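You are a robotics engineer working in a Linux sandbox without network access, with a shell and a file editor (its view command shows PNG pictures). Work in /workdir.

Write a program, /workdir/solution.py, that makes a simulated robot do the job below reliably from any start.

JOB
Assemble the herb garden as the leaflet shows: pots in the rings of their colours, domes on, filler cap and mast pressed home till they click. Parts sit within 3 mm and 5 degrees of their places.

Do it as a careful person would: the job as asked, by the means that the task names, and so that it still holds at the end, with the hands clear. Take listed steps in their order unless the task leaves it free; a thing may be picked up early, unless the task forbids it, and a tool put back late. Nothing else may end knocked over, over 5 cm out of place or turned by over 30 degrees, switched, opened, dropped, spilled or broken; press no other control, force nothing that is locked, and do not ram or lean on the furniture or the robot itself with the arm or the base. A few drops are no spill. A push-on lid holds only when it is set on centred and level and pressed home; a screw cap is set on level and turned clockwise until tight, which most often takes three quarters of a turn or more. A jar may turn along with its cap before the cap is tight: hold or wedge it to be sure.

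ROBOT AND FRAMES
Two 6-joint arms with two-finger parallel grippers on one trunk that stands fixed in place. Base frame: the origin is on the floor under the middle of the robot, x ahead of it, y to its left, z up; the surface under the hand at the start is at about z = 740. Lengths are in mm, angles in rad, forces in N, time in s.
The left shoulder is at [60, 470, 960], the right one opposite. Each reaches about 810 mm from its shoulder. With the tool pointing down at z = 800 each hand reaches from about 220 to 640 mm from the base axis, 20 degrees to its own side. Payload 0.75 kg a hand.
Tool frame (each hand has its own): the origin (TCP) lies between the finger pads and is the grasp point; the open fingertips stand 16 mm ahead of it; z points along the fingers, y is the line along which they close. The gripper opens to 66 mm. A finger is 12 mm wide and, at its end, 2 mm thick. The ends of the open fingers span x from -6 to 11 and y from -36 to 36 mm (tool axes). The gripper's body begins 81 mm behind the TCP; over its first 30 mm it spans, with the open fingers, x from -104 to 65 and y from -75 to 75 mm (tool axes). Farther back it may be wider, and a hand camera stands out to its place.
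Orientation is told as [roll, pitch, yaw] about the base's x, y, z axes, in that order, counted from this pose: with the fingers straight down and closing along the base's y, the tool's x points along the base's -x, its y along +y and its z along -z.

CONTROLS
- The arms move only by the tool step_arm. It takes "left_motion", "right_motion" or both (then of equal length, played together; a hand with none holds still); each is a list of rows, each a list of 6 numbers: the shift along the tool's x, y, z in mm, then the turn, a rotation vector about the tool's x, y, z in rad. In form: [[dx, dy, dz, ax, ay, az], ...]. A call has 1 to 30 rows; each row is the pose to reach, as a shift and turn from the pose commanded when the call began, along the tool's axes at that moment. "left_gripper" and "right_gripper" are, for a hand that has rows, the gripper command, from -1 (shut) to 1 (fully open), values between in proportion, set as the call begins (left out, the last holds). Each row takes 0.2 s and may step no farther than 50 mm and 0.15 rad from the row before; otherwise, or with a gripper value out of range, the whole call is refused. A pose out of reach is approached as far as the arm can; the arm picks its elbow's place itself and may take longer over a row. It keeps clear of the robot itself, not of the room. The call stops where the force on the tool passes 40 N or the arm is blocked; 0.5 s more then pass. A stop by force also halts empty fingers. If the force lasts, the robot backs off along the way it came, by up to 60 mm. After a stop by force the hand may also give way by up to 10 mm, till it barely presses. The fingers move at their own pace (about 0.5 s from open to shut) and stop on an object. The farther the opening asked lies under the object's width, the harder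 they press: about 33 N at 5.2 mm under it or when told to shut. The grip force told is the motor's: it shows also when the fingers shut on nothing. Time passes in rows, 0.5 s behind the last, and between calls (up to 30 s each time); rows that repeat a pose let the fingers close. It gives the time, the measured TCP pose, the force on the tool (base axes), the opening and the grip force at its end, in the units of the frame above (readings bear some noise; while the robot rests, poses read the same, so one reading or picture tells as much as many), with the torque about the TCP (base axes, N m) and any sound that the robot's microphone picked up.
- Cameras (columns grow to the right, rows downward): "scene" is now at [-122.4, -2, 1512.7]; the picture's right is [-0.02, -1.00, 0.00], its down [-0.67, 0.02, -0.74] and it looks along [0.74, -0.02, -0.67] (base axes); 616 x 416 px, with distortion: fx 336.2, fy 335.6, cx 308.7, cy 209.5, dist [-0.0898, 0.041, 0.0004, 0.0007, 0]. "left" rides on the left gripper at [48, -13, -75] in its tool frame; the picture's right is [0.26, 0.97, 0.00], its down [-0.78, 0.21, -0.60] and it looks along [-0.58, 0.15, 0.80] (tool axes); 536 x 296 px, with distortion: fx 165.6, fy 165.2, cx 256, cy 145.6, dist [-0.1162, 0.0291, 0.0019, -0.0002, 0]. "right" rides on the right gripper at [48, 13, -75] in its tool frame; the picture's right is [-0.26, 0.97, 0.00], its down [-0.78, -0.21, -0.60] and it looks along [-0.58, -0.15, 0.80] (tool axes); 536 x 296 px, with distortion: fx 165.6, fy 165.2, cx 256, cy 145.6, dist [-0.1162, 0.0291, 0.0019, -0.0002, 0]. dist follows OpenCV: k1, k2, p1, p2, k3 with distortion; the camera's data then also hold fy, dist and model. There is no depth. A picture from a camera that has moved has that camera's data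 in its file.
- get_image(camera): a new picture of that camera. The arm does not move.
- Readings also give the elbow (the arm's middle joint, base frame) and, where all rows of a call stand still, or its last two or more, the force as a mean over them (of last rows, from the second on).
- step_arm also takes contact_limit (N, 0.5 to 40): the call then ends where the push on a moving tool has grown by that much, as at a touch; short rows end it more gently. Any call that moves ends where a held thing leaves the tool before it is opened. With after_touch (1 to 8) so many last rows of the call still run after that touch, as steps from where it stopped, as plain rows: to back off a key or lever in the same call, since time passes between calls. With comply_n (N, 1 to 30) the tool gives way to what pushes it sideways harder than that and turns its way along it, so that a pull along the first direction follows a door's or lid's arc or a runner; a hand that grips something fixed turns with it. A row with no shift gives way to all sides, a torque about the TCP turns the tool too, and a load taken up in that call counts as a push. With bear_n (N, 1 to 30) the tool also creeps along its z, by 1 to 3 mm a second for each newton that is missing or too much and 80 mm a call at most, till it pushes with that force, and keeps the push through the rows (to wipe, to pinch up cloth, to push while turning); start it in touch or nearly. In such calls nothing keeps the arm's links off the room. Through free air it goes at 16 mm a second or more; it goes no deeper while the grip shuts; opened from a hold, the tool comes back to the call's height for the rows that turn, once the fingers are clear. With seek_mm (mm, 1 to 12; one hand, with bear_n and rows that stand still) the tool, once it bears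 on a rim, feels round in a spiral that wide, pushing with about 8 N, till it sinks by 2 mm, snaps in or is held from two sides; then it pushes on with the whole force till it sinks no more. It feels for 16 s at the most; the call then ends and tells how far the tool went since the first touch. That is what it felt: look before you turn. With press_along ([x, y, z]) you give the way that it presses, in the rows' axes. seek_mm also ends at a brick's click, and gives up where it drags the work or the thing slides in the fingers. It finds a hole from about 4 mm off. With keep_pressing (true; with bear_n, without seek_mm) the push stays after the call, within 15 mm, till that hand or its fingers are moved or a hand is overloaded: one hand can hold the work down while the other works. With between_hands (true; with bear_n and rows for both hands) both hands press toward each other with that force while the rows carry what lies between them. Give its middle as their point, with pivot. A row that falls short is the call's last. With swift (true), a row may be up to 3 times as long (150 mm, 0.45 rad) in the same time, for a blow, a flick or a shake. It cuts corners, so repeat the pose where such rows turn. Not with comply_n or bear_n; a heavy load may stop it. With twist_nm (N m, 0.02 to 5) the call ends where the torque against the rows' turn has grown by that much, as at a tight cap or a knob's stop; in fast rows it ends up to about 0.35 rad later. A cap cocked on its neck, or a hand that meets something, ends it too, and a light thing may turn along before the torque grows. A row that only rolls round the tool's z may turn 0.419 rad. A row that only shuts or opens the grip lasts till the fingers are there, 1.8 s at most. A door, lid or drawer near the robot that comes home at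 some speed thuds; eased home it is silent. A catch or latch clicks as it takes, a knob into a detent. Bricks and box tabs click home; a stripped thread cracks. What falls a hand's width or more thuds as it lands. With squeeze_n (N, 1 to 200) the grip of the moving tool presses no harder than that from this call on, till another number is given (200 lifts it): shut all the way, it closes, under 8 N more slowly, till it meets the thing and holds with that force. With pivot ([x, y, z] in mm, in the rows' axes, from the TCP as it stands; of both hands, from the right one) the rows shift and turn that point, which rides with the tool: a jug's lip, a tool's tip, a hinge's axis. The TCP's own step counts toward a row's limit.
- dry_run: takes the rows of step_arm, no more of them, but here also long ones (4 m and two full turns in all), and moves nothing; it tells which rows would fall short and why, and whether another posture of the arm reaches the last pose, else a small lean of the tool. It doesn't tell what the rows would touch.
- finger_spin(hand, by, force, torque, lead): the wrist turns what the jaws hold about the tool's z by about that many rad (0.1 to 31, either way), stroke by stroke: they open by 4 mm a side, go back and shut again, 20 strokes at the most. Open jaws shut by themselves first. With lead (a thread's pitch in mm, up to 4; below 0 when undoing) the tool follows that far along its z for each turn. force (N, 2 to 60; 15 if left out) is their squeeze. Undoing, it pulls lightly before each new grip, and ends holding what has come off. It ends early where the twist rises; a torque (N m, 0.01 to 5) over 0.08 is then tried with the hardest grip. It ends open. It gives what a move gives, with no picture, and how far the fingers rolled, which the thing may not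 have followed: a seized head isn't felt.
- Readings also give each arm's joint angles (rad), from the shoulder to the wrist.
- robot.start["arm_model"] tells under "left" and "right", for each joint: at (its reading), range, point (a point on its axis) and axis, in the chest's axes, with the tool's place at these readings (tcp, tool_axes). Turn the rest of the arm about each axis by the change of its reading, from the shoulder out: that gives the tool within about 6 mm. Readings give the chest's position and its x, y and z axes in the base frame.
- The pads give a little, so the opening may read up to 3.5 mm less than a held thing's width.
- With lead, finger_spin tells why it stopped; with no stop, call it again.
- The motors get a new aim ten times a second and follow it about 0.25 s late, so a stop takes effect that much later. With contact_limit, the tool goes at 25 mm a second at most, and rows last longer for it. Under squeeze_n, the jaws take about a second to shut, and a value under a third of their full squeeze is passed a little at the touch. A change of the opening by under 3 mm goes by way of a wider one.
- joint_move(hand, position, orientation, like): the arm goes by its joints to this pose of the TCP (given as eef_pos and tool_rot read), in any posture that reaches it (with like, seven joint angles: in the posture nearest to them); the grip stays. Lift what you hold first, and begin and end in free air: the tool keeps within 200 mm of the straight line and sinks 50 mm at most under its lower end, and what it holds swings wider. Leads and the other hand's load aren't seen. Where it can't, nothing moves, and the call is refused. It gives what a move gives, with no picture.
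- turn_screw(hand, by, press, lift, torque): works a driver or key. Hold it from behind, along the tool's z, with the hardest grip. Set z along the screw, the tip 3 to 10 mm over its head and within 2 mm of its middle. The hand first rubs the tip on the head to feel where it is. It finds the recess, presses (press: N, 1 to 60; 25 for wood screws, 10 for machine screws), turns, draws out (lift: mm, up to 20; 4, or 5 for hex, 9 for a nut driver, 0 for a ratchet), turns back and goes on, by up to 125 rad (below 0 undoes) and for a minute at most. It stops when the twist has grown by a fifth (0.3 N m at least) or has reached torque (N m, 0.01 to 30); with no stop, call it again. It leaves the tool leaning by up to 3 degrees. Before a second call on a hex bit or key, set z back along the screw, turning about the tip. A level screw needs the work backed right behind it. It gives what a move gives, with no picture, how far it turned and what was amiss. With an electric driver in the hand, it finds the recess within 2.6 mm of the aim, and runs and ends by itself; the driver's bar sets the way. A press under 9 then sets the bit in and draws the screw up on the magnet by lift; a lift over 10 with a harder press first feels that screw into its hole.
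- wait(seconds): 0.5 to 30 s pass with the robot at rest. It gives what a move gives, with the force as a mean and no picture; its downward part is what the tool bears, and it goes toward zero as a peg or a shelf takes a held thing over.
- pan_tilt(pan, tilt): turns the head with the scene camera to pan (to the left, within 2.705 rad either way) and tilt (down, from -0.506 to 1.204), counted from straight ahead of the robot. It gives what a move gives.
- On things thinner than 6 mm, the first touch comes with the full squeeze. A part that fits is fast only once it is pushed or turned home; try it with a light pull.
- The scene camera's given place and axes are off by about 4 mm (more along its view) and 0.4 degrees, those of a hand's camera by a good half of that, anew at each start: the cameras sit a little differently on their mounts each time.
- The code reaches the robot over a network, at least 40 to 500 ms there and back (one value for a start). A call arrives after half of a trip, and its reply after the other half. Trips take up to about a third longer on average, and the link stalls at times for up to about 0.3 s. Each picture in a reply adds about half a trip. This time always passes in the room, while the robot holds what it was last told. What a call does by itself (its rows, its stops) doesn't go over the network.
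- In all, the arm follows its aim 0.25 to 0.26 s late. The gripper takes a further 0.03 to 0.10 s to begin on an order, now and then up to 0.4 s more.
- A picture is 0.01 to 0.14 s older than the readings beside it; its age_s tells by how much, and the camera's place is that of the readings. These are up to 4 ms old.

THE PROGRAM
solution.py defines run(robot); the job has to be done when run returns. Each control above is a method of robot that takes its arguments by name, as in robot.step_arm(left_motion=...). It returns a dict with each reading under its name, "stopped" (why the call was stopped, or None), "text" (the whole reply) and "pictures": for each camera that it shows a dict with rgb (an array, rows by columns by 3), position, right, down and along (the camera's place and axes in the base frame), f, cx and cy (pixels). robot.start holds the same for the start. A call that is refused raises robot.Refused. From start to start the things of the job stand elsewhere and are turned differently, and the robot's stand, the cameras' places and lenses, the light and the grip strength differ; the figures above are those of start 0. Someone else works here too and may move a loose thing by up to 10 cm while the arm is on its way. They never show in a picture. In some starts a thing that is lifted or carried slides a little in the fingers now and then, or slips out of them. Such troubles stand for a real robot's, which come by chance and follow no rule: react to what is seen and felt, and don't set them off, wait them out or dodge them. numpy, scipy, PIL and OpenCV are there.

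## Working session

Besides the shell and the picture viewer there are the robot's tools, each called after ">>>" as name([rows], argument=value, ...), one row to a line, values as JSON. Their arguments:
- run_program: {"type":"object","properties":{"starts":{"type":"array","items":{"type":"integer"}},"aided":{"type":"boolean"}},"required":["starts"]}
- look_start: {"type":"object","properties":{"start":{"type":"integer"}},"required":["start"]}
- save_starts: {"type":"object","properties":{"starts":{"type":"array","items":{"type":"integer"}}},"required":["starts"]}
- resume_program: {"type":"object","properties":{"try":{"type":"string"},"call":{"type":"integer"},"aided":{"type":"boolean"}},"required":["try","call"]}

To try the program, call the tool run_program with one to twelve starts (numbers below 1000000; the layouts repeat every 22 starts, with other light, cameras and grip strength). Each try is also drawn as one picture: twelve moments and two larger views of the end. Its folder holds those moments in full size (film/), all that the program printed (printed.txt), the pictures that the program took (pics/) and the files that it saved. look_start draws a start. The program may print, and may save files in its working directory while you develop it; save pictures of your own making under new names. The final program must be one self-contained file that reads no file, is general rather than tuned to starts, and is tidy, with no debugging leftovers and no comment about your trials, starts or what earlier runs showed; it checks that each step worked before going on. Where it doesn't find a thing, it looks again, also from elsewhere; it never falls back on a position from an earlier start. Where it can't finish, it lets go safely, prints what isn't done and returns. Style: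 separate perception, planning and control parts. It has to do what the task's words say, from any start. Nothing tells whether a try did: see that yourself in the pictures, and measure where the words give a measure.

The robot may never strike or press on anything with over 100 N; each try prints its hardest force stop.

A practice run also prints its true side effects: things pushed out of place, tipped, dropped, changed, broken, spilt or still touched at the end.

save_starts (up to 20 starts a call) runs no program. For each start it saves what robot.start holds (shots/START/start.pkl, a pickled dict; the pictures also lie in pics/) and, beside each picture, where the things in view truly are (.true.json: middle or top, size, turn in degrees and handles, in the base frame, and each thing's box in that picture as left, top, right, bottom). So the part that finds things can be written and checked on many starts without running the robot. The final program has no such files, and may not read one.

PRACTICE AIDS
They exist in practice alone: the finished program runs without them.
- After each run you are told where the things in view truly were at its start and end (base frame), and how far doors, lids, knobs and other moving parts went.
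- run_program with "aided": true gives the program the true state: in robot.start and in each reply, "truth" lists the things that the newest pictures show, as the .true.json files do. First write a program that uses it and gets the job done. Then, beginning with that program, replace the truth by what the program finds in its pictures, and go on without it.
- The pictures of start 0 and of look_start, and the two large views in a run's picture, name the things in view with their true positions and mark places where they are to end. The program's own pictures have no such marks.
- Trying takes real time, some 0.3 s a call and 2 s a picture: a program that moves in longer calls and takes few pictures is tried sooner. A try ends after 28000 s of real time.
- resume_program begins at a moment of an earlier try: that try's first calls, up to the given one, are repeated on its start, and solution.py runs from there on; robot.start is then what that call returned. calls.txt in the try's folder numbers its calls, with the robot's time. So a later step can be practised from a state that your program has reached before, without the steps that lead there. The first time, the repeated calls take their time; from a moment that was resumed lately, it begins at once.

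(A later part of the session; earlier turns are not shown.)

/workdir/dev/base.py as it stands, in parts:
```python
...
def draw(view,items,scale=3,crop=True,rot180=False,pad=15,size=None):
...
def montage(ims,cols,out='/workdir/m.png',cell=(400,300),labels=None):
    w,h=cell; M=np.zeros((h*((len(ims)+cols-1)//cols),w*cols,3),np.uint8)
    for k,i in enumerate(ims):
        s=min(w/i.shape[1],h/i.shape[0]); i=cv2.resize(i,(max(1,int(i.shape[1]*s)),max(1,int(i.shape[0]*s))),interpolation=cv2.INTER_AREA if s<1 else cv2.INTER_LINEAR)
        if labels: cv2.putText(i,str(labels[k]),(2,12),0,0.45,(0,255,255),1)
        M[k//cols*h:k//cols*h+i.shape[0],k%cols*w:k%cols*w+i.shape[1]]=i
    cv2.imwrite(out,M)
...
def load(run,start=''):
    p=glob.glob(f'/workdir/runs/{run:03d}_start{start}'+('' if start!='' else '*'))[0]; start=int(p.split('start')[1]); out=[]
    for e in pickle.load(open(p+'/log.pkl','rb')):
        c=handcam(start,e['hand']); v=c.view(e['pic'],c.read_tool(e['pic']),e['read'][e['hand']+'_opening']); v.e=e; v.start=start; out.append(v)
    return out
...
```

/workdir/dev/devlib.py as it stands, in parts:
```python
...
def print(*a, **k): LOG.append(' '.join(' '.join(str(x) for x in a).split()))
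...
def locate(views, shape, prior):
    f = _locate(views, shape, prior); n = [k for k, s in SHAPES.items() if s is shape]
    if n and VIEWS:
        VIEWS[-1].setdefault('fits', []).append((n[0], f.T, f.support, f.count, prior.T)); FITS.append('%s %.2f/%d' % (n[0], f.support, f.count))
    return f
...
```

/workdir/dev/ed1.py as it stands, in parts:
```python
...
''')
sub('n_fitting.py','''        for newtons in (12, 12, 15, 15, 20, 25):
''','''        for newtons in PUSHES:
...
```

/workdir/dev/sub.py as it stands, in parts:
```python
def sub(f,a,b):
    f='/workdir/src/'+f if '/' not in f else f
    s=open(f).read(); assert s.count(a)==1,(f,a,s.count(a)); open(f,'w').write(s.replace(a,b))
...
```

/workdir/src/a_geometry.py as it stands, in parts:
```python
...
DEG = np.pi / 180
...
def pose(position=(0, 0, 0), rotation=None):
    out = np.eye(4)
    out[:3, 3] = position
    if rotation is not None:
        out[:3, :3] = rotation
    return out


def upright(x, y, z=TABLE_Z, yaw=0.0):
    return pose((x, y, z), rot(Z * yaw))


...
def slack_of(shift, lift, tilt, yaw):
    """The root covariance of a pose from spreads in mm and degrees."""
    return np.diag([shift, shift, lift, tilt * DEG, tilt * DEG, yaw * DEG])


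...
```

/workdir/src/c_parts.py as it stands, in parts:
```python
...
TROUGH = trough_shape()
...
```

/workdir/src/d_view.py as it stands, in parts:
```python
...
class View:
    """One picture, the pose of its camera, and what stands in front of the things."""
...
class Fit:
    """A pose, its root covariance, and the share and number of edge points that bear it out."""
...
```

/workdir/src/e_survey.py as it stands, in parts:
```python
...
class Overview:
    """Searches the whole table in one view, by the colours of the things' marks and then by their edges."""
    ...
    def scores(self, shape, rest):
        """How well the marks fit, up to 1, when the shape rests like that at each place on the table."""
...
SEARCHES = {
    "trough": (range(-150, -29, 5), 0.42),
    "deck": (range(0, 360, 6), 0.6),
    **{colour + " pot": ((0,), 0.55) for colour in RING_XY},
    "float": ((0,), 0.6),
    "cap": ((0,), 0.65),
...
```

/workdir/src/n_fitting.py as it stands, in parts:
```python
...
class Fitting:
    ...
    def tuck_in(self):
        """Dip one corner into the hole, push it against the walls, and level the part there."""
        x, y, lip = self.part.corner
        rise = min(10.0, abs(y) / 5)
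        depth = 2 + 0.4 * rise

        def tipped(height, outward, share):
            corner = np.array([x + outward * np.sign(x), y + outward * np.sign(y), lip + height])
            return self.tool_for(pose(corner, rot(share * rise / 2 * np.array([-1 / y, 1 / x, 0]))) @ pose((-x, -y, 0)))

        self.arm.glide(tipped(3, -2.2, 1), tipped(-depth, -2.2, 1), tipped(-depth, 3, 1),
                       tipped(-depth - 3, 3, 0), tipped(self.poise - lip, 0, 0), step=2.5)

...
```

```bash
cd /workdir/dev; cat base.py devlib.py res.sh build.sh cfg.py e_drop.py sub.py vf.py lg.sh
```

```text
import sys,glob,pickle,json
for f in sorted(glob.glob('/workdir/src/[a-y]_*.py')): exec(compile(open(f).read(),f,'exec'))
np.set_printoptions(precision=2,suppress=True,linewidth=200)
def draw(view,items,scale=3,crop=True,rot180=False,pad=15,size=None):
    im=cv2.resize(view.rgb.astype(np.uint8),None,fx=scale,fy=scale,interpolation=cv2.INTER_CUBIC)[:,:,::-1].copy()
    allp=[]
    for shape,T in items:
        o=Outline(view,shape,T)
        if not len(o): continue
        d,c=o.match(1.5)
        for p,dd,cc in zip(o.pixels,d,c):
            cv2.circle(im,tuple(np.rint((p+0.5)*scale-0.5).astype(int)),1,(0,255,0) if cc>0.15 and abs(dd)<0.9 else (0,0,255),-1)
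        allp.append(o.pixels)
    if crop and allp:
        a=np.vstack(allp); lo=((a.min(0)-pad).clip(0)*scale).astype(int); hi=((a.max(0)+pad)*scale).astype(int)
        im=im[lo[1]:hi[1],lo[0]:hi[0]]
    if rot180: im=im[::-1,::-1].copy()
    return im
def montage(ims,cols,out='/workdir/m.png',cell=(400,300),labels=None):
    w,h=cell; M=np.zeros((h*((len(ims)+cols-1)//cols),w*cols,3),np.uint8)
    for k,i in enumerate(ims):
        s=min(w/i.shape[1],h/i.shape[0]); i=cv2.resize(i,(max(1,int(i.shape[1]*s)),max(1,int(i.shape[0]*s))),interpolation=cv2.INTER_AREA if s<1 else cv2.INTER_LINEAR)
        if labels: cv2.putText(i,str(labels[k]),(2,12),0,0.45,(0,255,255),1)
        M[k//cols*h:k//cols*h+i.shape[0],k%cols*w:k%cols*w+i.shape[1]]=i
    cv2.imwrite(out,M)
R0=np.diag([-1.,1,-1])
def rotm(rpy): return Rotation.from_euler('xyz',rpy).as_matrix()@R0
_cams={}
def handcam(start,h):
    if (start,h) not in _cams:
        d=pickle.load(open(f'/workdir/shots/{start}/start.pkl','rb'))
        _cams[start,h]=HandCamera(d['pictures'][h],pose(d[h+'_eef_pos'],rotm(d[h+'_tool_rot'])),d[h+'_opening'])
    return _cams[start,h]
def load(run,start=''):
    p=glob.glob(f'/workdir/runs/{run:03d}_start{start}'+('' if start!='' else '*'))[0]; start=int(p.split('start')[1]); out=[]
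    for e in pickle.load(open(p+'/log.pkl','rb')):
        c=handcam(start,e['hand']); v=c.view(e['pic'],c.read_tool(e['pic']),e['read'][e['hand']+'_opening']); v.e=e; v.start=start; out.append(v)
    return out
def things(start):
    T={}
    for c in ['scene','left','right']:
        for t in json.load(open(f'/workdir/shots/{start}/pics/000_{c}.true.json'))['things']: T[(t['name'],tuple(t['centre']))]=t
    return list(T.values())
OFF={'herb trough':(0,-18.5),'grow lamp':(0,0)}
def tpose(t):
    T=upright(t['centre'][0],t['centre'][1],t['foot_top_z'][0],t['yaw']*DEG)
    return T@pose((*OFF.get(t['name'],(0,0)),0))
def true(start,name,i=0): return tpose([t for t in things(start) if t['name']==name][i])
NAMES = {'herb trough': 'trough', 'pot deck': 'deck', 'grow lamp': 'lamp', 'lamp mast': 'mast', 'mast holder': 'holder', 'float gauge': 'float', 'filler cap': 'cap', 'basil pot': 'green pot', 'thyme pot': 'yellow pot', 'sage pot': 'purple pot', 'seedling dome': 'dome'}
def tposes(truth):
    out={}; k=0
    for t in truth or []:
        n=NAMES.get(t['name'])
        if n is None: continue
        if n=='dome': n=list(RING_XY)[k]+' dome'; k+=1
        out[n]=tpose(t)
    return out
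def deg(t): return np.r_[t[:3],t[3:]/DEG]
def views(run,start):
    L=pickle.load(open(f'/workdir/runs/{run:03d}_start{start}/log.pkl','rb')); out=[]; cams={}
    for e in L['views']:
        if e['hand']=='scene': v=View(e['pic'])
        else:
            h=e['hand']
            if h not in cams:
                c=HandCamera.__new__(HandCamera); c.mount=e['mount']; w=View(e['pic'],pose(rotation=rot(X*np.pi))); c.size=w.rgb.shape[1::-1]
                px=np.stack(np.meshgrid(*(np.arange(0.5,n,2) for n in c.size)),-1); c.rays=apply(c.mount@w.camera,w.on_plane(px,-200)); c.masks={}; cams[h]=c
            v=cams[h].view(e['pic'],e['tool'],e['opening'])
        v.e=e; v.tag=e['tag']; v.hand=e['hand']; v.W=tposes(e['truth']); v.start=start; out.append(v)
    return out
def crop(v,p,r,scale=4):
    c=v.project(np.array(p,float)); k=max(8,int(r*v.focal[0]/norm(v.eye-p))); x,y=np.rint(c).astype(int)
    im=np.pad(v.rgb.astype(np.uint8),((400,400),(400,400),(0,0)))[np.clip(y,-200,500)+400-k:np.clip(y,-200,500)+400+k,np.clip(x,-200,700)+400-k:np.clip(x,-200,700)+400+k,::-1]
    im=cv2.resize(im,None,fx=scale,fy=scale,interpolation=cv2.INTER_CUBIC)
    return im if v.hand=='scene' else im[::-1,::-1].copy()
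def state(run,start,step):
    d=pickle.load(open(f'/workdir/runs/{run:03d}_start{start}/state_{step.replace(" ","_")}.pkl','rb')); job=Job.__new__(Job); b=job.body=Body.__new__(Body); job.layout=b.layout=Layout(); job.layout.__dict__.update(d['layout']); job.arms=b.arms={}; b.__dict__.update(d.get('body',{}))
    for s in d['arms']:
        a=job.arms[s]=Arm.__new__(Arm); a.__dict__.update(d['arms'][s])
    return job


# ---- development aids ----
import pickle, time, traceback, sys
np.set_printoptions(precision=2, suppress=True, linewidth=200)
VIEWS, CALLS, TAG = [], [], ['']
say = print
LOG = []
def print(*a, **k): LOG.append(' '.join(' '.join(str(x) for x in a).split()))
class Logged:
    def __init__(s, r): s.r = r; s.start = r.start; s.Refused = r.Refused
    def __getattr__(s, name):
        def call(**k):
            o = getattr(s.r, name)(**k)
            CALLS.append(dict(name=name, args=k, tag=TAG[0], out={a: b for a, b in o.items() if a != 'pictures'}))
            if name == 'get_image' and k['camera'] == 'scene':
                VIEWS.append(dict(hand='scene', pic=o['pictures']['scene'], tag=TAG[0], truth=o.get('truth'), call=len(CALLS)))
            if name == 'get_image': s.last_image = o
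            if name not in ('get_image',):
                ex = [l for l in o['text'].split('\n') if l.strip() and not l.startswith(('left_', 'right_', 'chest', 'head', 'time_s', 'truth', 'left joints', 'right joints'))]
                if ex or o.get('stopped'): print('   [%d %s]' % (CALL0[0] + len(CALLS), name), str(ex)[:200])
            return o
        return call
_look = Arm.look
def look(self):
    v = _look(self); o = self.link.robot.last_image
    VIEWS.append(dict(hand=self.side, pic=o['pictures'][self.side], tool=v.tool, read_q=self.read_q.copy(), mount=self.camera.mount, opening=self.opening, tag=TAG[0], truth=o.get('truth'), call=len(CALLS)))
    return v
Arm.look = look
def dump(extra=None):
    open('log.txt', 'w').write('\n'.join(LOG) + '\n')
    pickle.dump(dict(views=VIEWS, calls=CALLS, extra=extra), open('log.pkl', 'wb'))
NAMES = {'herb trough': 'trough', 'pot deck': 'deck', 'grow lamp': 'lamp', 'lamp mast': 'mast', 'mast holder': 'holder', 'float gauge': 'float', 'filler cap': 'cap', 'basil pot': 'green pot', 'thyme pot': 'yellow pot', 'sage pot': 'purple pot', 'seedling dome': 'dome'}
def truth_poses(truth):
    out = {}; k = 0
    for t in truth:
        n = NAMES.get(t['name'])
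        if n is None: continue
        if n == 'dome': n = list(RING_XY)[k] + ' dome'; k += 1
        T = upright(t['centre'][0], t['centre'][1], t['foot_top_z'][0], t['yaw'] * DEG)
        out[n] = T @ pose((0, -18.5, 0)) if n == 'trough' else T
    return out
def deg(t): return np.r_[t[:3], t[3:] / DEG]

def wrap_print(cls, name, fn):
    old = getattr(cls, name)
    def new(self, *a, **k):
        r = old(self, *a, **k); fn(self, r, *a, **k); return r
    setattr(cls, name, new)
FITS = []
_locate = locate
def locate(views, shape, prior):
    f = _locate(views, shape, prior); n = [k for k, s in SHAPES.items() if s is shape]
    if n and VIEWS:
        VIEWS[-1].setdefault('fits', []).append((n[0], f.T, f.support, f.count, prior.T)); FITS.append('%s %.2f/%d' % (n[0], f.support, f.count))
    return f
def fits():
    s = ' | '.join(FITS); FITS.clear(); return s
def _m(self, r, **k):
    rel = self.offset(); arm = self.arm
    print('  v%d off' % (len(VIEWS) - 1), rel[:3, 3], 'rot', np.array([rel[0, 2], rel[1, 2], wrap(yaw_of(rel), 2 * np.pi / len(self.part.turns))]) / DEG, 'F', arm.reply[arm.side + '_contact_force'], fits(), true_offset(arm.link.robot.last_image.get('truth'), self.name))
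def true_offset(truth, name):
    if not truth: return ''
    key = 'seedling dome' if 'dome' in name else [k for k, v in NAMES.items() if v == name][0]
    W = truth_poses(truth); ts = [t for t in truth if t['name'] == key]
    if 'trough' not in W or not ts: return ''
    S = W['trough']; chainl = []; n = name
    while n != 'trough': chainl.append(n); n = PARTS[n].base
    for n in chainl[::-1]: S = S @ PARTS[n].seat
    t = min(ts, key=lambda t: norm(t['centre'] - S[:3, 3]))
    return 'TRUE %s tilt %s' % (apply(inv(S), t['centre']) - Z * t['size'][2] / 2, t['tilt'])
wrap_print(Fitting, 'measure', _m)
wrap_print(Job, 'close_in', lambda self, r, arm, name, grip: print('  v%d close_in' % (len(VIEWS) - 1), name, deg(twist_between(r @ grip, arm.tool)), 'lean %.0f' % (np.arccos(-arm.tool[2, 2]) / DEG), fits()))
wrap_print(Body, 'check_hold', lambda self, r, arm: print('  v%d holds' % (len(VIEWS) - 1), arm.cargo, 'opening', arm.opening, 'tilt %.1f' % (tilt_of(arm.tool @ arm.held) / DEG), 'slip', apply(r, PINCH) - PINCH, '%.1f' % (norm(rotvec(r[:3, :3])) / DEG), fits()))
wrap_print(Body, 'calibrate', lambda self, r: print('cal', [a.offsets / DEG for a in self.arms.values()], fits()[-250:], errors(self)))
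wrap_print(Job, 'seen_offset', lambda self, r, name, eye: print('  v%d seated' % (len(VIEWS) - 1), None if r is None else deg(twist_between(np.eye(4), r)), fits()))
def errors(body):
    t = body.link.robot.last_image.get('truth')
    if not t: return ''
    W = truth_poses(t); out = []
    for n, T in body.layout.where.items():
        if n in W and n not in body.layout.fitted:
            R = min((W[m] for m in W if 'dome' in m), key=lambda R: norm(T - R)) if 'dome' in n else W[n]
            out.append('%s %.0f' % (n, norm((T - R)[:2, 3])))
    return ', '.join(out)
_search = search
def search(layout, view, screens, names):
    r = _search(layout, view, screens, names); fits(); print('  v%d search' % (len(VIEWS) - 1), names if len(names) < 10 else 'all', 'missing', r); return r
def report(job):
    t = job.link.robot.get_image(camera='scene').get('truth')
    return {n: true_offset(t, n) for n in job.layout.fitted} if t else {}
CALL0 = [0]
def save_state(job, key):
    d = dict(layout=job.layout.__dict__, arms={s: {k: v for k, v in a.__dict__.items() if k not in ('link', 'camera', 'reply')} for s, a in job.arms.items()},
             cams={s: {k: v for k, v in a.camera.__dict__.items() if k != 'masks'} for s, a in job.arms.items()}, call=CALL0[0] + len(CALLS),
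             body={k: v for k, v in job.body.__dict__.items() if k not in ('link', 'arms', 'layout')})
    open('state_%s.pkl' % key.replace(' ', '_'), 'wb').write(pickle.dumps(d)); print('== %s: call %d, t=%.0f' % (key, d['call'], max([0] + [c['out'].get('time_s', 0) for c in CALLS[-6:]])))
def load_state(robot, path):
    d = pickle.load(open(path, 'rb')); job = Job.__new__(Job); body = job.body = Body.__new__(Body); body.head = Body.HEAD_POSES[0]; body.head_mount = np.eye(4); body.__dict__.update(d.get('body', {}))
    job.link = body.link = Link(robot); job.layout = body.layout = Layout(); job.layout.__dict__.update(d['layout']); job.arms = body.arms = {}; CALL0[0] = d['call']
    for s in d['arms']:
        a = job.arms[s] = Arm.__new__(Arm); a.__dict__.update(d['arms'][s]); a.link = job.link; job.link.arms.append(a); a.camera = HandCamera.__new__(HandCamera); a.camera.__dict__.update(d['cams'][s]); a.camera.masks = {}; a.reply = {}
    return job
JOB = [None]; COUNT = {}
_attempt, _survey, _recover = Job.attempt, Body.survey, Job.recover
def attempt(self, title, step):
    JOB[0] = self; TAG[0] = title.split(' the')[0]; return _attempt(self, title, step)
def survey(self, *a, **k):
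    n = COUNT[TAG[0]] = COUNT.get(TAG[0], -1) + 1; save_state(JOB[0], TAG[0] + str(n or '')); _survey(self, *a, **k); fits()
def recover(self, regrip):
    say(LOG[-1][:150]); print('SETBACK', fits()); _recover(self, regrip)
Job.attempt, Body.survey, Job.recover = attempt, survey, recover
def run(robot):
    robot = Logged(robot); t0 = time.time()
    try:
        if RESUME:
            job = load_state(robot, '/workdir/runs/%s/state_%s.pkl' % (RESUME[0], RESUME[1].replace(' ', '_'))); steps = job.steps()
            if 'HOOK' in globals(): HOOK(job)
            steps = steps[[RESUME[1].startswith(t.split(' the')[0]) for t, _ in steps].index(True):][:RESUME[2] if len(RESUME) > 2 else 99]
            say('done' if job.secure() and all(job.attempt(*s) and job.secure() for s in steps) else 'FAILED')
        else:
            job = Job(robot); job.assemble(); say(LOG[-1])
        print(report(job))
    except Exception: print(traceback.format_exc()); say('CRASH', traceback.format_exc()[-200:])
    print('real %.0f s' % (time.time() - t0)); dump()
#!/bin/bash
# res.sh [RUNDIR step [nsteps]] : builds the dev solution, with resume if given
cd /workdir/dev
if [ -n "$1" ]; then echo "RESUME = ('$1', '$2', ${3:-99})" > cfg.py; grep "== $2:" ../runs/$1/log.txt; else echo "RESUME = None" > cfg.py; fi
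./build.sh devlib.py cfg.py
#!/bin/bash
# build.sh [dev files...] -> solution.py
cd /workdir; cat src/[a-z]_*.py > solution.py
for f in "$@"; do cat dev/$f >> solution.py; done
python -m py_compile solution.py && wc -l solution.py
RESUME=None
best_turn = lambda *a: (0, np.eye(4))
Layout.seat = lambda self, name: np.eye(4)
def run(robot):
    robot = Logged(robot); t0 = time.time()
    try:
        job = Job(robot); JOB[0] = job
        for arm in job.arms.values(): arm.park()
        job.attempt('calibration', job.body.calibrate)
        rng = np.random.default_rng(int(robot.start['left_eef_pos'][0] * 10))
        spots = {'float': (330, -100), 'cap': (300, -450), 'green pot': (330, -330), 'green dome': (320, -200), 'yellow dome': (430, -400), 'purple pot': (440, -300), 'purple dome': 0, 'mast': (330, -110), 'lamp': (330, 90), 'deck': None}
        for name, spot in spots.items():
            try:
                TAG[0] = name; arm = job.arms[PARTS[name].hand]
                job.take(name)
                p = arm.tool[:3, 3].copy()
                if name in ('mast', 'lamp'): p[:2] = spot
                p[2] += rng.uniform(50, 110)
                b = bearing(arm.side, p)
                goal = pose(p, rot(rng.normal(size=3) * (0.3, 0.3, 0.5)) @ arm.tool[:3, :3])
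                try: job.body.travel(arm, drawn_in(arm.side, goal))
                except Setback as s: print(s)
                arm.cargo = None; arm.grip(66); job.body.go_home(arm); job.body.scene()
                print('dropped', name, [(t['name'], t['centre'], t['tilt']) for t in robot.last_image['truth'] if t['tilt'] > 5])
            except Setback as s:
                print(name, s); job.recover(False)
        TAG[0] = 'end'; save_state(job, 'end')
        for head in Body.HEAD_POSES: job.body.scene(head)
        for v in job.body.other_views(True): pass
    except Exception: print(traceback.format_exc()); say('CRASH', traceback.format_exc()[-200:])
    print('real %.0f s' % (time.time() - t0)); dump()
def sub(f,a,b):
    f='/workdir/src/'+f if '/' not in f else f
    s=open(f).read(); assert s.count(a)==1,(f,a,s.count(a)); open(f,'w').write(s.replace(a,b))
def between(f,a,b,new):
    """replace from the start of a up to (not including) b; b=None: to the end"""
    f='/workdir/src/'+f if '/' not in f else f
    s=open(f).read(); assert s.count(a)==1,(f,a,s.count(a)); i=s.index(a); j=len(s) if b is None else s.index(b,i+1); open(f,'w').write(s[:i]+new+s[j:])
# vf.py run start idx... [crop-part] : draws the last fit of each thing in those views
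from base import *
run,start=int(sys.argv[1]),int(sys.argv[2]); V=views(run,start); ims=[];lab=[]
idx=[int(a) for a in sys.argv[3:] if a.lstrip('-').isdigit()]; opt=[a for a in sys.argv[3:] if not a.lstrip('-').isdigit()]
for i in idx:
    v=V[i]; last={}
    for n,T,s,c,p in v.e.get('fits',[]): last[n]=T
    items=[(SHAPES[n],T) for n,T in last.items() if not opt or opt[0]=='all' or n in opt[0].split(',')]
    ims.append(draw(v,items,scale=5,rot180=False,crop=bool(opt) and opt[0]!='all')); lab.append(f'{i} {v.hand}')
    if 'raw' in opt:
        o=[Outline(v,s,T).pixels for s,T in items]; a=np.vstack(o); lo=((a.min(0)-15).clip(0)*5).astype(int); hi=((a.max(0)+15)*5).astype(int)
        ims.append(cv2.resize((255*(v.rgb/255)**0.6).astype(np.uint8),None,fx=5,fy=5,interpolation=cv2.INTER_CUBIC)[lo[1]:hi[1],lo[0]:hi[0],::-1].copy()); lab.append('raw')
n=len(ims); cols=1 if n==1 else 2 if n<=6 else 3 if n<=9 else 4
montage(ims,cols,cell=(1600//cols,int(1600//cols*0.62)),labels=lab)
#!/bin/bash
# lg.sh run start [from-pattern] [lines]
f=/workdir/runs/$(printf %03d $1)_start$2/log.txt
if [ -n "$3" ]; then grep -A${4:-15} -- "$3" $f | cut -c1-210; else cut -c1-210 $f; fi
```

```bash
cd /workdir/dev; cp -r ../src /workdir/src_ctx5_start; python - <<'E'
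from sub import *
sub('n_fitting.py',"""        depth = 2 + 0.4 * rise
""","""        depth, push = 2 + 0.4 * rise, 2 if self.part.loose else 3
""")
sub('n_fitting.py',"""tipped(-depth, -2.2, 1), tipped(-depth, 3, 1),
                       tipped(-depth - 3, 3, 0),""","""tipped(-depth, -2.2, 1), tipped(-depth, push, 1),
                       tipped(-depth - 3, push, 0),""")
E
./build.sh; cat ../runs/025_start*/log.txt | grep -E "dropped" | cut -c1-400 | tail -42
```

```text
2040 solution.py
dropped float [('float gauge', [444.0, -164.0, 751.0], 100)]
dropped cap [('float gauge', [444.0, -164.0, 751.0], 100), ('filler cap', [545.0, -315.0, 757.0], 90)]
dropped green pot [('float gauge', [444.0, -164.0, 751.0], 100), ('basil pot', [470.0, -394.0, 766.0], 80), ('filler cap', [545.0, -315.0, 757.0], 90)]
dropped green dome [('float gauge', [444.0, -164.0, 751.0], 100), ('basil pot', [470.0, -394.0, 766.0], 80), ('seedling dome', [655.0, -486.0, 761.0], 180), ('filler cap', [545.0, -315.0, 757.0], 90)]
dropped purple pot [('float gauge', [444.0, -164.0, 751.0], 100), ('basil pot', [470.0, -394.0, 766.0], 80), ('sage pot', [400.0, -268.0, 766.0], 80), ('seedling dome', [655.0, -486.0, 761.0], 180), ('filler cap', [545.0, -315.0, 757.0], 90)]
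dropped purple dome [('float gauge', [444.0, -164.0, 751.0], 100), ('basil pot', [470.0, -394.0, 766.0], 80), ('sage pot', [400.0, -268.0, 766.0], 80), ('seedling dome', [655.0, -486.0, 761.0], 180), ('filler cap', [545.0, -315.0, 757.0], 90)]
dropped mast [('float gauge', [444.0, -164.0, 751.0], 100), ('basil pot', [470.0, -394.0, 766.0], 80), ('sage pot', [400.0, -268.0, 766.0], 80), ('seedling dome', [655.0, -486.0, 761.0], 180), ('filler cap', [545.0, -315.0, 757.0], 90), ('lamp mast', [292.0, -145.0, 748.0], 90)]
dropped lamp [('float gauge', [444.0, -164.0, 751.0], 100), ('basil pot', [470.0, -394.0, 766.0], 80), ('sage pot', [400.0, -268.0, 766.0], 80), ('seedling dome', [655.0, -486.0, 761.0], 180), ('filler cap', [545.0, -315.0, 757.0], 90), ('lamp mast', [292.0, -145.0, 748.0], 90)]
dropped deck [('float gauge', [444.0, -164.0, 751.0], 100), ('basil pot', [470.0, -394.0, 766.0], 80), ('sage pot', [400.0, -268.0, 766.0], 80), ('seedling dome', [655.0, -486.0, 761.0], 180), ('filler cap', [545.0, -315.0, 757.0], 90), ('lamp mast', [292.0, -145.0, 748.0], 90)]
dropped float [('float gauge', [282.0, -249.0, 755.0], 90)]
dropped cap [('float gauge', [282.0, -249.0, 755.0], 90), ('filler cap', [605.0, -359.0, 748.0], 180)]
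dropped green pot [('float gauge', [282.0, -249.0, 755.0], 90), ('basil pot', [386.0, -379.0, 766.0], 80), ('filler cap', [605.0, -359.0, 748.0], 180)]
dropped green dome [('float gauge', [282.0, -249.0, 755.0], 90), ('basil pot', [386.0, -379.0, 766.0], 80), ('filler cap', [605.0, -359.0, 748.0], 180)]
dropped yellow dome [('float gauge', [282.0, -249.0, 755.0], 90), ('basil pot', [386.0, -379.0, 766.0], 80), ('seedling dome', [935.0, -985.0, 21.0], 180), ('filler cap', [605.0, -359.0, 748.0], 180)]
dropped purple pot [('float gauge', [282.0, -249.0, 755.0], 90), ('basil pot', [386.0, -379.0, 766.0], 80), ('sage pot', [542.0, -347.0, 766.0], 80), ('filler cap', [605.0, -359.0, 748.0], 180)]
dropped purple dome [('float gauge', [282.0, -249.0, 755.0], 90), ('basil pot', [386.0, -379.0, 766.0], 80), ('seedling dome', [603.0, -273.0, 761.0], 180), ('sage pot', [542.0, -347.0, 766.0], 80), ('filler cap', [605.0, -360.0, 748.0], 180)]
dropped mast [('float gauge', [282.0, -249.0, 755.0], 90), ('basil pot', [386.0, -379.0, 766.0], 80), ('seedling dome', [603.0, -273.0, 761.0], 180), ('sage pot', [542.0, -347.0, 766.0], 80), ('filler cap', [605.0, -360.0, 748.0], 180), ('lamp mast', [259.0, -44.0, 748.0], 90)]
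dropped lamp [('float gauge', [282.0, -249.0, 755.0], 90), ('basil pot', [386.0, -379.0, 766.0], 80), ('seedling dome', [603.0, -273.0, 761.0], 180), ('sage pot', [542.0, -347.0, 766.0], 80), ('filler cap', [605.0, -360.0, 748.0], 180), ('lamp mast', [259.0, -44.0, 748.0], 90)]
dropped deck [('float gauge', [282.0, -249.0, 755.0], 90), ('basil pot', [386.0, -379.0, 766.0], 80), ('seedling dome', [603.0, -273.0, 761.0], 180), ('sage pot', [542.0, -347.0, 766.0], 80), ('filler cap', [605.0, -360.0, 748.0], 180), ('lamp mast', [259.0, -44.0, 748.0], 90)]
dropped float []
dropped cap [('filler cap', [482.0, -399.0, 748.0], 180)]
dropped green pot [('basil pot', [376.0, -380.0, 766.0], 80), ('filler cap', [482.0, -399.0, 748.0], 180)]
dropped green dome [('basil pot', [376.0, -380.0, 766.0], 80), ('seedling dome', [511.0, -509.0, 761.0], 180), ('filler cap', [482.0, -399.0, 748.0], 180)]
dropped yellow dome [('basil pot', [256.0, -313.0, 766.0], 80), ('seedling dome', [344.0, -580.0, 764.0], 90), ('seedling dome', [511.0, -509.0, 761.0], 180), ('filler cap', [507.0, -393.0, 748.0], 180)]
dropped purple pot [('basil pot', [256.0, -313.0, 766.0], 80), ('seedling dome', [344.0, -580.0, 764.0], 90), ('sage pot', [485.0, -268.0, 766.0], 80), ('seedling dome', [511.0, -509.0, 761.0], 180), ('filler cap', [507.0, -393.0, 748.0], 180)]
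dropped purple dome [('basil pot', [256.0, -313.0, 766.0], 80), ('seedling dome', [344.0, -580.0, 764.0], 90), ('sage pot', [485.0, -268.0, 766.0], 80), ('seedling dome', [511.0, -509.0, 761.0], 180), ('filler cap', [507.0, -393.0, 748.0], 180)]
dropped mast [('basil pot', [256.0, -313.0, 766.0], 80), ('seedling dome', [344.0, -580.0, 764.0], 90), ('sage pot', [485.0, -268.0, 766.0], 80), ('seedling dome', [511.0, -509.0, 761.0], 180), ('filler cap', [507.0, -393.0, 748.0], 180), ('lamp mast', [295.0, -77.0, 748.0], 90)]
dropped deck [('basil pot', [256.0, -313.0, 766.0], 80), ('seedling dome', [344.0, -580.0, 764.0], 90), ('sage pot', [485.0, -268.0, 766.0], 80), ('seedling dome', [511.0, -509.0, 761.0], 180), ('filler cap', [507.0, -393.0, 748.0], 180), ('lamp mast', [295.0, -77.0, 748.0], 90)]
dropped float [('float gauge', [345.0, 2.0, 755.0], 90)]
dropped cap [('float gauge', [345.0, 2.0, 755.0], 90)]
dropped green pot [('float gauge', [345.0, 2.0, 755.0], 90), ('basil pot', [380.0, -316.0, 766.0], 80)]
dropped green dome [('float gauge', [345.0, 2.0, 755.0], 90), ('basil pot', [380.0, -316.0, 766.0], 80), ('seedling dome', [977.0, -1332.0, 23.0], 90)]
dropped yellow dome [('float gauge', [345.0, 2.0, 755.0], 90), ('basil pot', [380.0, -316.0, 766.0], 80), ('seedling dome', [977.0, -1332.0, 23.0], 90)]
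dropped purple pot [('float gauge', [345.0, 2.0, 755.0], 90), ('basil pot', [380.0, -316.0, 766.0], 80), ('seedling dome', [977.0, -1332.0, 23.0], 90), ('sage pot', [247.0, -178.0, 766.0], 80)]
dropped mast [('float gauge', [257.0, 47.0, 755.0], 90), ('basil pot', [380.0, -316.0, 766.0], 80), ('seedling dome', [977.0, -1332.0, 23.0], 90), ('sage pot', [247.0, -178.0, 766.0], 80), ('lamp mast', [363.0, 24.0, 748.0], 90)]
dropped lamp [('float gauge', [178.0, -46.0, 751.0], 100), ('basil pot', [380.0, -316.0, 766.0], 80), ('seedling dome', [977.0, -1332.0, 23.0], 90), ('sage pot', [247.0, -178.0, 766.0], 80), ('lamp mast', [365.0, 24.0, 748.0], 90)]
dropped deck [('float gauge', [178.0, -46.0, 751.0], 100), ('basil pot', [380.0, -316.0, 766.0], 80), ('seedling dome', [977.0, -1332.0, 23.0], 90), ('sage pot', [247.0, -178.0, 766.0], 80), ('lamp mast', [365.0, 24.0, 748.0], 90)]
```

>>> run_program(starts=[200,201,202])

```text
start 200: the program ran to its end; ended at 825 s after 418 calls; force stops 0; side effects: none; picture: runs/026_start200/film.png
truly, at the start (base frame, mm): herb trough middle [554.0, -40.0, 776.0], turned -98.0 degrees; float gauge middle [399.0, -166.0, 781.0], turned -75.0 degrees; pot deck middle [471.0, 287.0, 755.0], turned -86.0 degrees; basil pot middle [349.0, -330.0, 777.0], turned -96.0 degrees; seedling dome middle [539.0, -436.0, 761.0], turned -66.0 degrees; thyme pot middle [550.0, -269.0, 777.0], turned -87.0 degrees; seedling dome middle [641.0, -344.0, 761.0], turned -107.0 degrees; sage pot middle [468.0, -301.0, 777.0], turned -97.0 degrees; seedling dome middle [624.0, -476.0, 761.0], turned -109.0 degrees; grow lamp middle [696.0, 271.0, 755.0], turned -59.0 degrees; filler cap middle [424.0, -383.0, 748.0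], turned -55.0 degrees; lamp mast middle [635.0, -245.0, 863.0], turned -90.0 degrees; mast holder middle [635.0, -245.0, 760.0], turned -90.0 degrees; leaflet middle [803.0, -168.0, 873.0], turned -85.0 degrees
truly, at the end (base frame, mm): herb trough middle [379.0, -12.0, 776.0], turned -102.0 degrees; float gauge middle [369.0, -116.0, 791.0], turned -56.0 degrees; pot deck middle [362.0, -8.0, 817.0], turned -102.0 degrees; basil pot middle [394.0, 79.0, 799.0], turned 10.0 degrees; seedling dome middle [381.0, 15.0, 834.0], turned -4.0 degrees; thyme pot middle [382.0, 15.0, 799.0], turned -66.0 degrees; seedling dome middle [394.0, 79.0, 834.0], turned -59.0 degrees; sage pot middle [368.0, -49.0, 799.0], turned -65.0 degrees; seedling dome middle [368.0, -49.0, 834.0], turned -57.0 degrees; grow lamp middle [409.0, -18.0, 976.0], turned -102.0 degrees; filler cap middle [314.0, -104.0, 817.0], turned -47.0 degrees; lamp mast middle [447.0, -26.0, 877.0], turned -12.0 degrees
cap, attempt 1: the cap is not where it was
The herb garden is assembled.

start 201: the program ran to its end; ended at 469 s after 202 calls; force stops 0; side effects: none; picture: runs/026_start201/film.png
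truly, at the start (base frame, mm): herb trough middle [566.0, -15.0, 776.0], turned -78.0 degrees; float gauge middle [366.0, -145.0, 781.0], turned -120.0 degrees; pot deck middle [396.0, 311.0, 755.0], turned -101.0 degrees; basil pot middle [358.0, -292.0, 777.0], turned -51.0 degrees; seedling dome middle [462.0, -457.0, 761.0], turned -56.0 degrees; thyme pot middle [540.0, -260.0, 777.0], turned -75.0 degrees; seedling dome middle [677.0, -347.0, 761.0], turned -92.0 degrees; sage pot middle [451.0, -299.0, 777.0], turned -87.0 degrees; seedling dome middle [621.0, -468.0, 761.0], turned -109.0 degrees; grow lamp middle [629.0, 341.0, 755.0], turned -100.0 degrees; filler cap middle [598.0, -363.0, 748.0], turned -92.0 degrees; lamp mast middle [648.0, -253.0, 863.0], turned -104.0 degrees
truly, at the end (base frame, mm): herb trough middle [380.0, -1.0, 776.0], turned -89.0 degrees; float gauge middle [392.0, -104.0, 791.0], turned 166.0 degrees; pot deck middle [461.0, 282.0, 755.0], turned -101.0 degrees; basil pot middle [358.0, -292.0, 777.0], turned -51.0 degrees; seedling dome middle [462.0, -457.0, 761.0], turned -56.0 degrees; thyme pot middle [540.0, -260.0, 777.0], turned -75.0 degrees; seedling dome middle [677.0, -347.0, 761.0], turned -92.0 degrees; sage pot middle [451.0, -299.0, 777.0], turned -87.0 degrees; seedling dome middle [621.0, -468.0, 761.0], turned -109.0 degrees; grow lamp middle [629.0, 341.0, 755.0], turned -100.0 degrees; filler cap middle [598.0, -363.0, 748.0], turned -92.0 degrees; lamp mast middle [648.0, -253.0, 863.0], turned -104.0 degrees
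deck, attempt 1: the deck is not where it was
deck, attempt 2: the trough is not found
deck, attempt 3: the trough is not found
deck, attempt 4: the trough is not found
deck, attempt 5: the trough is not found
Not done: deck, cap, green pot, yellow pot, purple pot, green dome, yellow dome, purple dome, mast, lamp

start 202: the program ran to its end; ended at 1172 s after 632 calls; force stops 0; side effects: none; picture: runs/026_start202/film.png
truly, at the start (base frame, mm): herb trough middle [579.0, -43.0, 776.0], turned -94.0 degrees; float gauge middle [502.0, -224.0, 781.0], turned -84.0 degrees; pot deck middle [455.0, 285.0, 755.0], turned -65.0 degrees; basil pot middle [361.0, -415.0, 777.0], turned -59.0 degrees; seedling dome middle [453.0, -475.0, 761.0], turned -100.0 degrees; thyme pot middle [560.0, -296.0, 777.0], turned -91.0 degrees; seedling dome middle [647.0, -357.0, 761.0], turned -73.0 degrees; sage pot middle [389.0, -241.0, 777.0], turned -109.0 degrees; seedling dome middle [531.0, -421.0, 761.0], turned -90.0 degrees; grow lamp middle [665.0, 276.0, 755.0], turned -104.0 degrees; filler cap middle [572.0, -358.0, 748.0], turned -92.0 degrees; lamp mast middle [639.0, -246.0, 863.0], turned -91.0 degrees; mast holder middle [639.0, -246.0, 760.0], turned -91.0 degrees
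truly, at the end (base frame, mm): herb trough middle [375.0, -26.0, 776.0], turned -108.0 degrees; float gauge middle [353.0, -128.0, 791.0], turned -91.0 degrees; pot deck middle [357.0, -19.0, 817.0], turned -108.0 degrees; basil pot middle [398.0, 65.0, 799.0], turned 61.0 degrees; seedling dome middle [377.0, 3.0, 834.0], turned -49.0 degrees; thyme pot middle [378.0, 2.0, 799.0], turned -19.0 degrees; seedling dome middle [358.0, -61.0, 834.0], turned -31.0 degrees; sage pot middle [357.0, -61.0, 799.0], turned -101.0 degrees; seedling dome middle [398.0, 64.0, 834.0], turned -3.0 degrees; grow lamp middle [403.0, -36.0, 976.0], turned -107.0 degrees; filler cap middle [298.0, -110.0, 817.0], turned -122.0 degrees; lamp mast middle [441.0, -47.0, 877.0], turned -17.0 degrees
mast, attempt 1: the right arm cannot reach there
lamp, attempt 1: the left arm cannot reach there
lamp, attempt 2: the left arm cannot reach there
lamp, attempt 3: the left arm cannot reach there
The herb garden is assembled.
```

View /workdir/runs/026_start201/film.png

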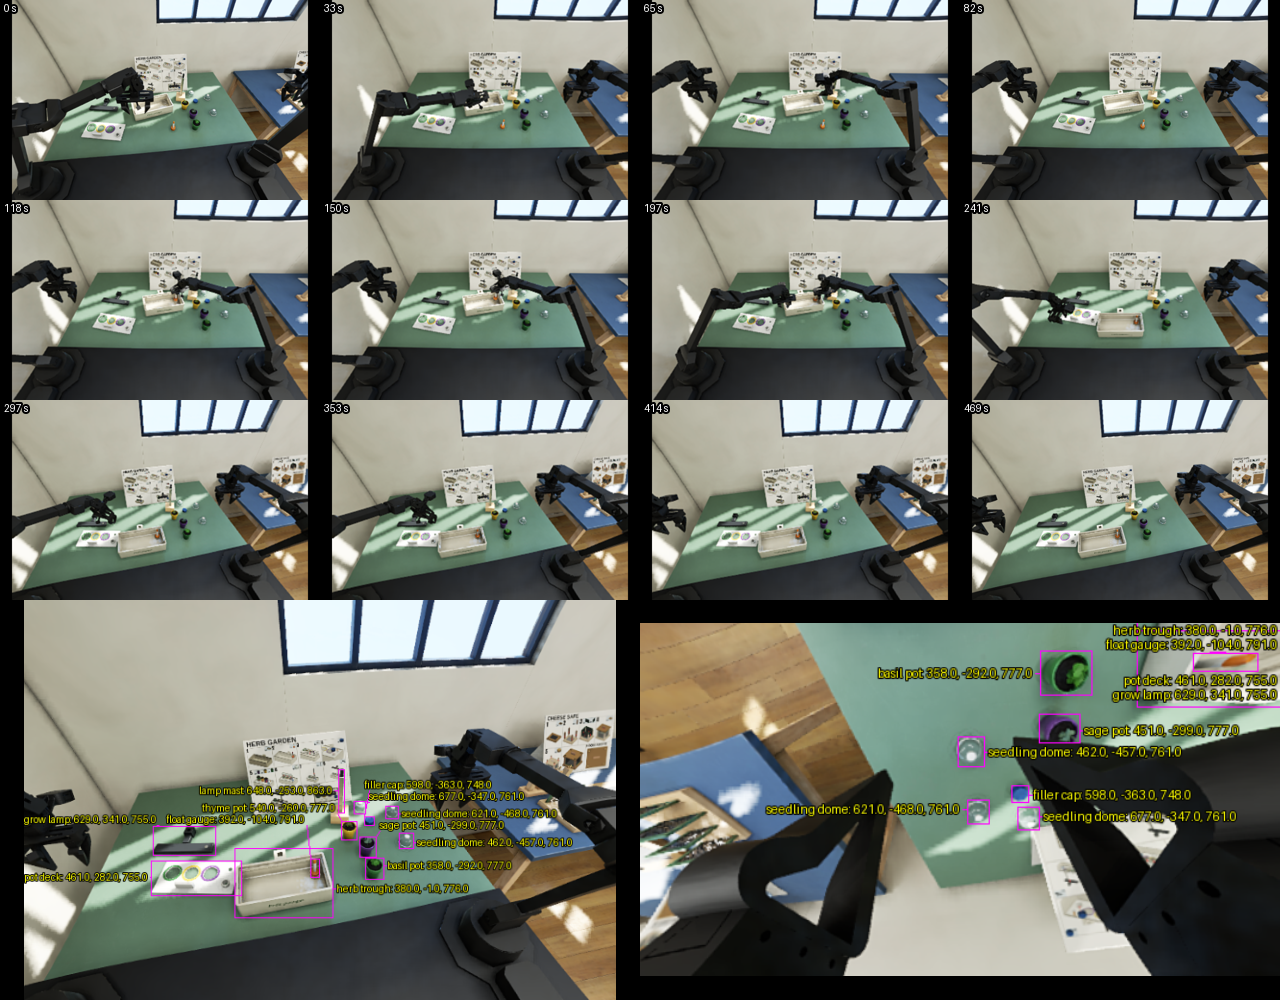

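```bash
cd /workdir; ls runs/026_start201 runs/026_start201/pics | head -100; tail -120 runs/026_start201/calls.txt | head -30 | cut -c1-200
```

```text
runs/026_start201:
calls.txt
film
film.png
pics
printed.txt
solution.py

runs/026_start201/pics:
000_left.json
000_left.png
000_right.json
000_right.png
000_scene.json
000_scene.png
005_scene.json
005_scene.png
008_left.json
008_left.png
010_left.json
010_left.png
013_left.json
013_left.png
016_left.json
016_left.png
018_left.json
018_left.png
022_right.json
022_right.png
025_right.json
025_right.png
028_right.json
028_right.png
030_right.json
030_right.png
033_right.json
033_right.png
036_scene.json
036_scene.png
037_scene.json
037_scene.png
040_right.json
040_right.png
042_right.json
042_right.png
044_right.json
044_right.png
048_right.json
048_right.png
051_right.json
051_right.png
053_right.json
053_right.png
055_right.json
055_right.png
058_right.json
058_right.png
060_right.json
060_right.png
062_right.json
062_right.png
065_right.json
065_right.png
067_right.json
067_right.png
069_right.json
069_right.png
073_right.json
073_right.png
075_right.json
075_right.png
077_right.json
077_right.png
080_right.json
080_right.png
082_right.json
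082_right.png
084_right.json
084_right.png
088_right.json
088_right.png
090_right.json
090_right.png
092_right.json
092_right.png
094_right.json
094_right.png
097_right.json
097_right.png
099_right.json
099_right.png
101_right.json
101_right.png
105_right.json
105_right.png
107_scene.json
107_scene.png
109_left.json
109_left.png
112_left.json
83 164.0 s get_image
84 166.2 s step_arm
85 168.0 s step_arm
86 168.3 s get_image
87 174.2 s step_arm
88 174.5 s get_image
89 181.8 s step_arm
90 182.1 s get_image
91 184.4 s step_arm
92 184.6 s get_image
93 186.4 s step_arm
94 186.7 s get_image
95 188.2 s step_arm
96 188.6 s get_image
97 193.8 s step_arm
98 194.1 s get_image
99 196.4 s step_arm
100 196.7 s get_image
101 198.5 s step_arm
102 198.7 s get_image
103 200.3 s step_arm
104 200.6 s get_image
105 202.6 s step_arm
106 204.2 s step_arm
107 210.1 s step_arm
108 211.4 s step_arm
109 212.9 s step_arm
110 214.5 s step_arm
111 216.4 s step_arm
112 218.4 s step_arm
```

```bash
cd /workdir/dev; ls ../runs/026_start201/pics | grep png | tail -62 | tr '\n' ' '; cat ../runs/026_start201/pics/107_scene.json; cat s6.py
```

```text
062_right.png 065_right.png 067_right.png 069_right.png 073_right.png 075_right.png 077_right.png 080_right.png 082_right.png 084_right.png 088_right.png 090_right.png 092_right.png 094_right.png 097_right.png 099_right.png 101_right.png 105_right.png 107_scene.png 109_left.png 112_left.png 114_left.png 116_left.png 118_right.png 121_right.png 123_right.png 125_right.png 135_right.png 139_scene.png 141_left.png 148_scene.png 150_scene.png 152_right.png 154_right.png 157_right.png 160_left.png 162_left.png 165_left.png 170_scene.png 172_scene.png 174_right.png 176_right.png 179_right.png 182_left.png 184_left.png 187_left.png 192_scene.png 194_scene.png 196_right.png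 198_right.png 200_right.png 204_left.png 206_left.png 208_left.png 214_scene.png 216_scene.png 218_right.png 220_right.png 222_right.png 226_left.png 228_left.png 230_left.png {"position": [-125.4, 0.1, 1507.0], "right": [0.0016, -1.0, 0.0], "down": [-0.7167, -0.0011, -0.6974], "along": [0.6974, 0.0011, -0.7167], "f": 285.2, "cx": 308.7, "cy": 209.5, "fy": 284.7, "dist": [-0.0898, 0.041, 0.0004, 0.0007, 0], "model": "radial", "age_s": 0.016}from base import *
import time
S=pickle.load(open('scenes.pkl','rb')); done=set()
for s in S:
    k=s['run'][4:]
    if not(s['first'] and s['tag']=='') or k in done: continue
    done.add(k); t0=time.time(); v=View(s['pic']); W=tposes(s['truth']); W['holder']=W['mast']; L=Layout()
    miss=search(L,v,list(SHAPES),[]); t1=time.time(); line=''
    d=(L.where['trough']-W['trough'])[:3,3]
    for n,T in L.where.items():
        if n=='leaflet': continue
        R=min((W[m] for m in W if 'dome' in m),key=lambda R:norm(T-R)) if 'dome' in n else W[n]
        e=deg(twist_between(R,T)); y=wrap(e[5],90) if n in('trough','deck','lamp','mast','holder') else 0
        if norm((e[:3]-d)[:2])>6.5 or abs(y)>2.5: line+=' %s %.0f/%.0f'%(n,norm((e[:3]-d)[:2]),y)
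    print(k,'missing',miss,line,'| moved',strike_moved(L,v,[]),'%.1f %.1f'%(t1-t0,time.time()-t1))
```

```bash
cd /workdir/dev; cat >> base.py <<'E'
def pic(run,start,name):
    p=f'/workdir/runs/{run:03d}_start{start}/pics/{name}'; d=json.load(open(p+'.json')); d['rgb']=cv2.imread(p+'.png')[:,:,::-1].copy(); return d
E
cat > u1.py <<'E'
from base import *
ims=[]
for name in ('107_scene','139_scene','148_scene','150_scene'):
    v=View(pic(26,201,name)); o=Overview(v)
    T=upright(380,-1,740,-89*DEG)@pose((0,-18.5,0))
    yaws=SEARCHES['trough'][0]
    sc=np.array([o.scores(TROUGH,upright(0,0,740,y*DEG)) for y in yaws]); k,i,j=np.unravel_index(sc.argmax(),sc.shape)
    print(name,sc.max(),yaws[k],o.XS[i],o.YS[j])
    g=upright(o.XS[i],o.YS[j],740,yaws[k]*DEG)
    f=locate([v],TROUGH,Fit(g,slack_of(6,.1,.1,5))); print(f.support,f.count,f.T[:3,3])
    f=locate([v],TROUGH,Fit(T,slack_of(6,.1,.1,5))); print(f.support,f.count,f.T[:3,3])
    ims.append(draw(v,[(TROUGH,f.T)],scale=4,pad=40)); ims.append(np.dstack([(255*o.maps[c]).clip(0,255).astype(np.uint8) for c in ('pale','table','wood')]))
montage(ims,2,cell=(700,400))
E
python u1.py
```

```text
107_scene 0.7881412 -80 566 -20
0.8152567707815173 426 [560.79 -16.36 740.  ]
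0.1481779098845879 67 [370.62  -5.53 740.  ]
139_scene 0.40363878 -90 842 -80
0.2857734320555069 174 [824.95 -72.81 739.99]
0.8396228833090903 417 [371.4    1.93 740.01]
148_scene 0.59028846 -90 368 10
0.8313600061831512 410 [371.43   1.9  740.01]
0.8299279625430274 410 [371.39   1.86 740.01]
150_scene 0.6485309 -90 368 4
0.8522997755411923 426 [372.29  -0.36 740.01]
0.8554635265380335 428 [372.27  -0.38 740.01]
```

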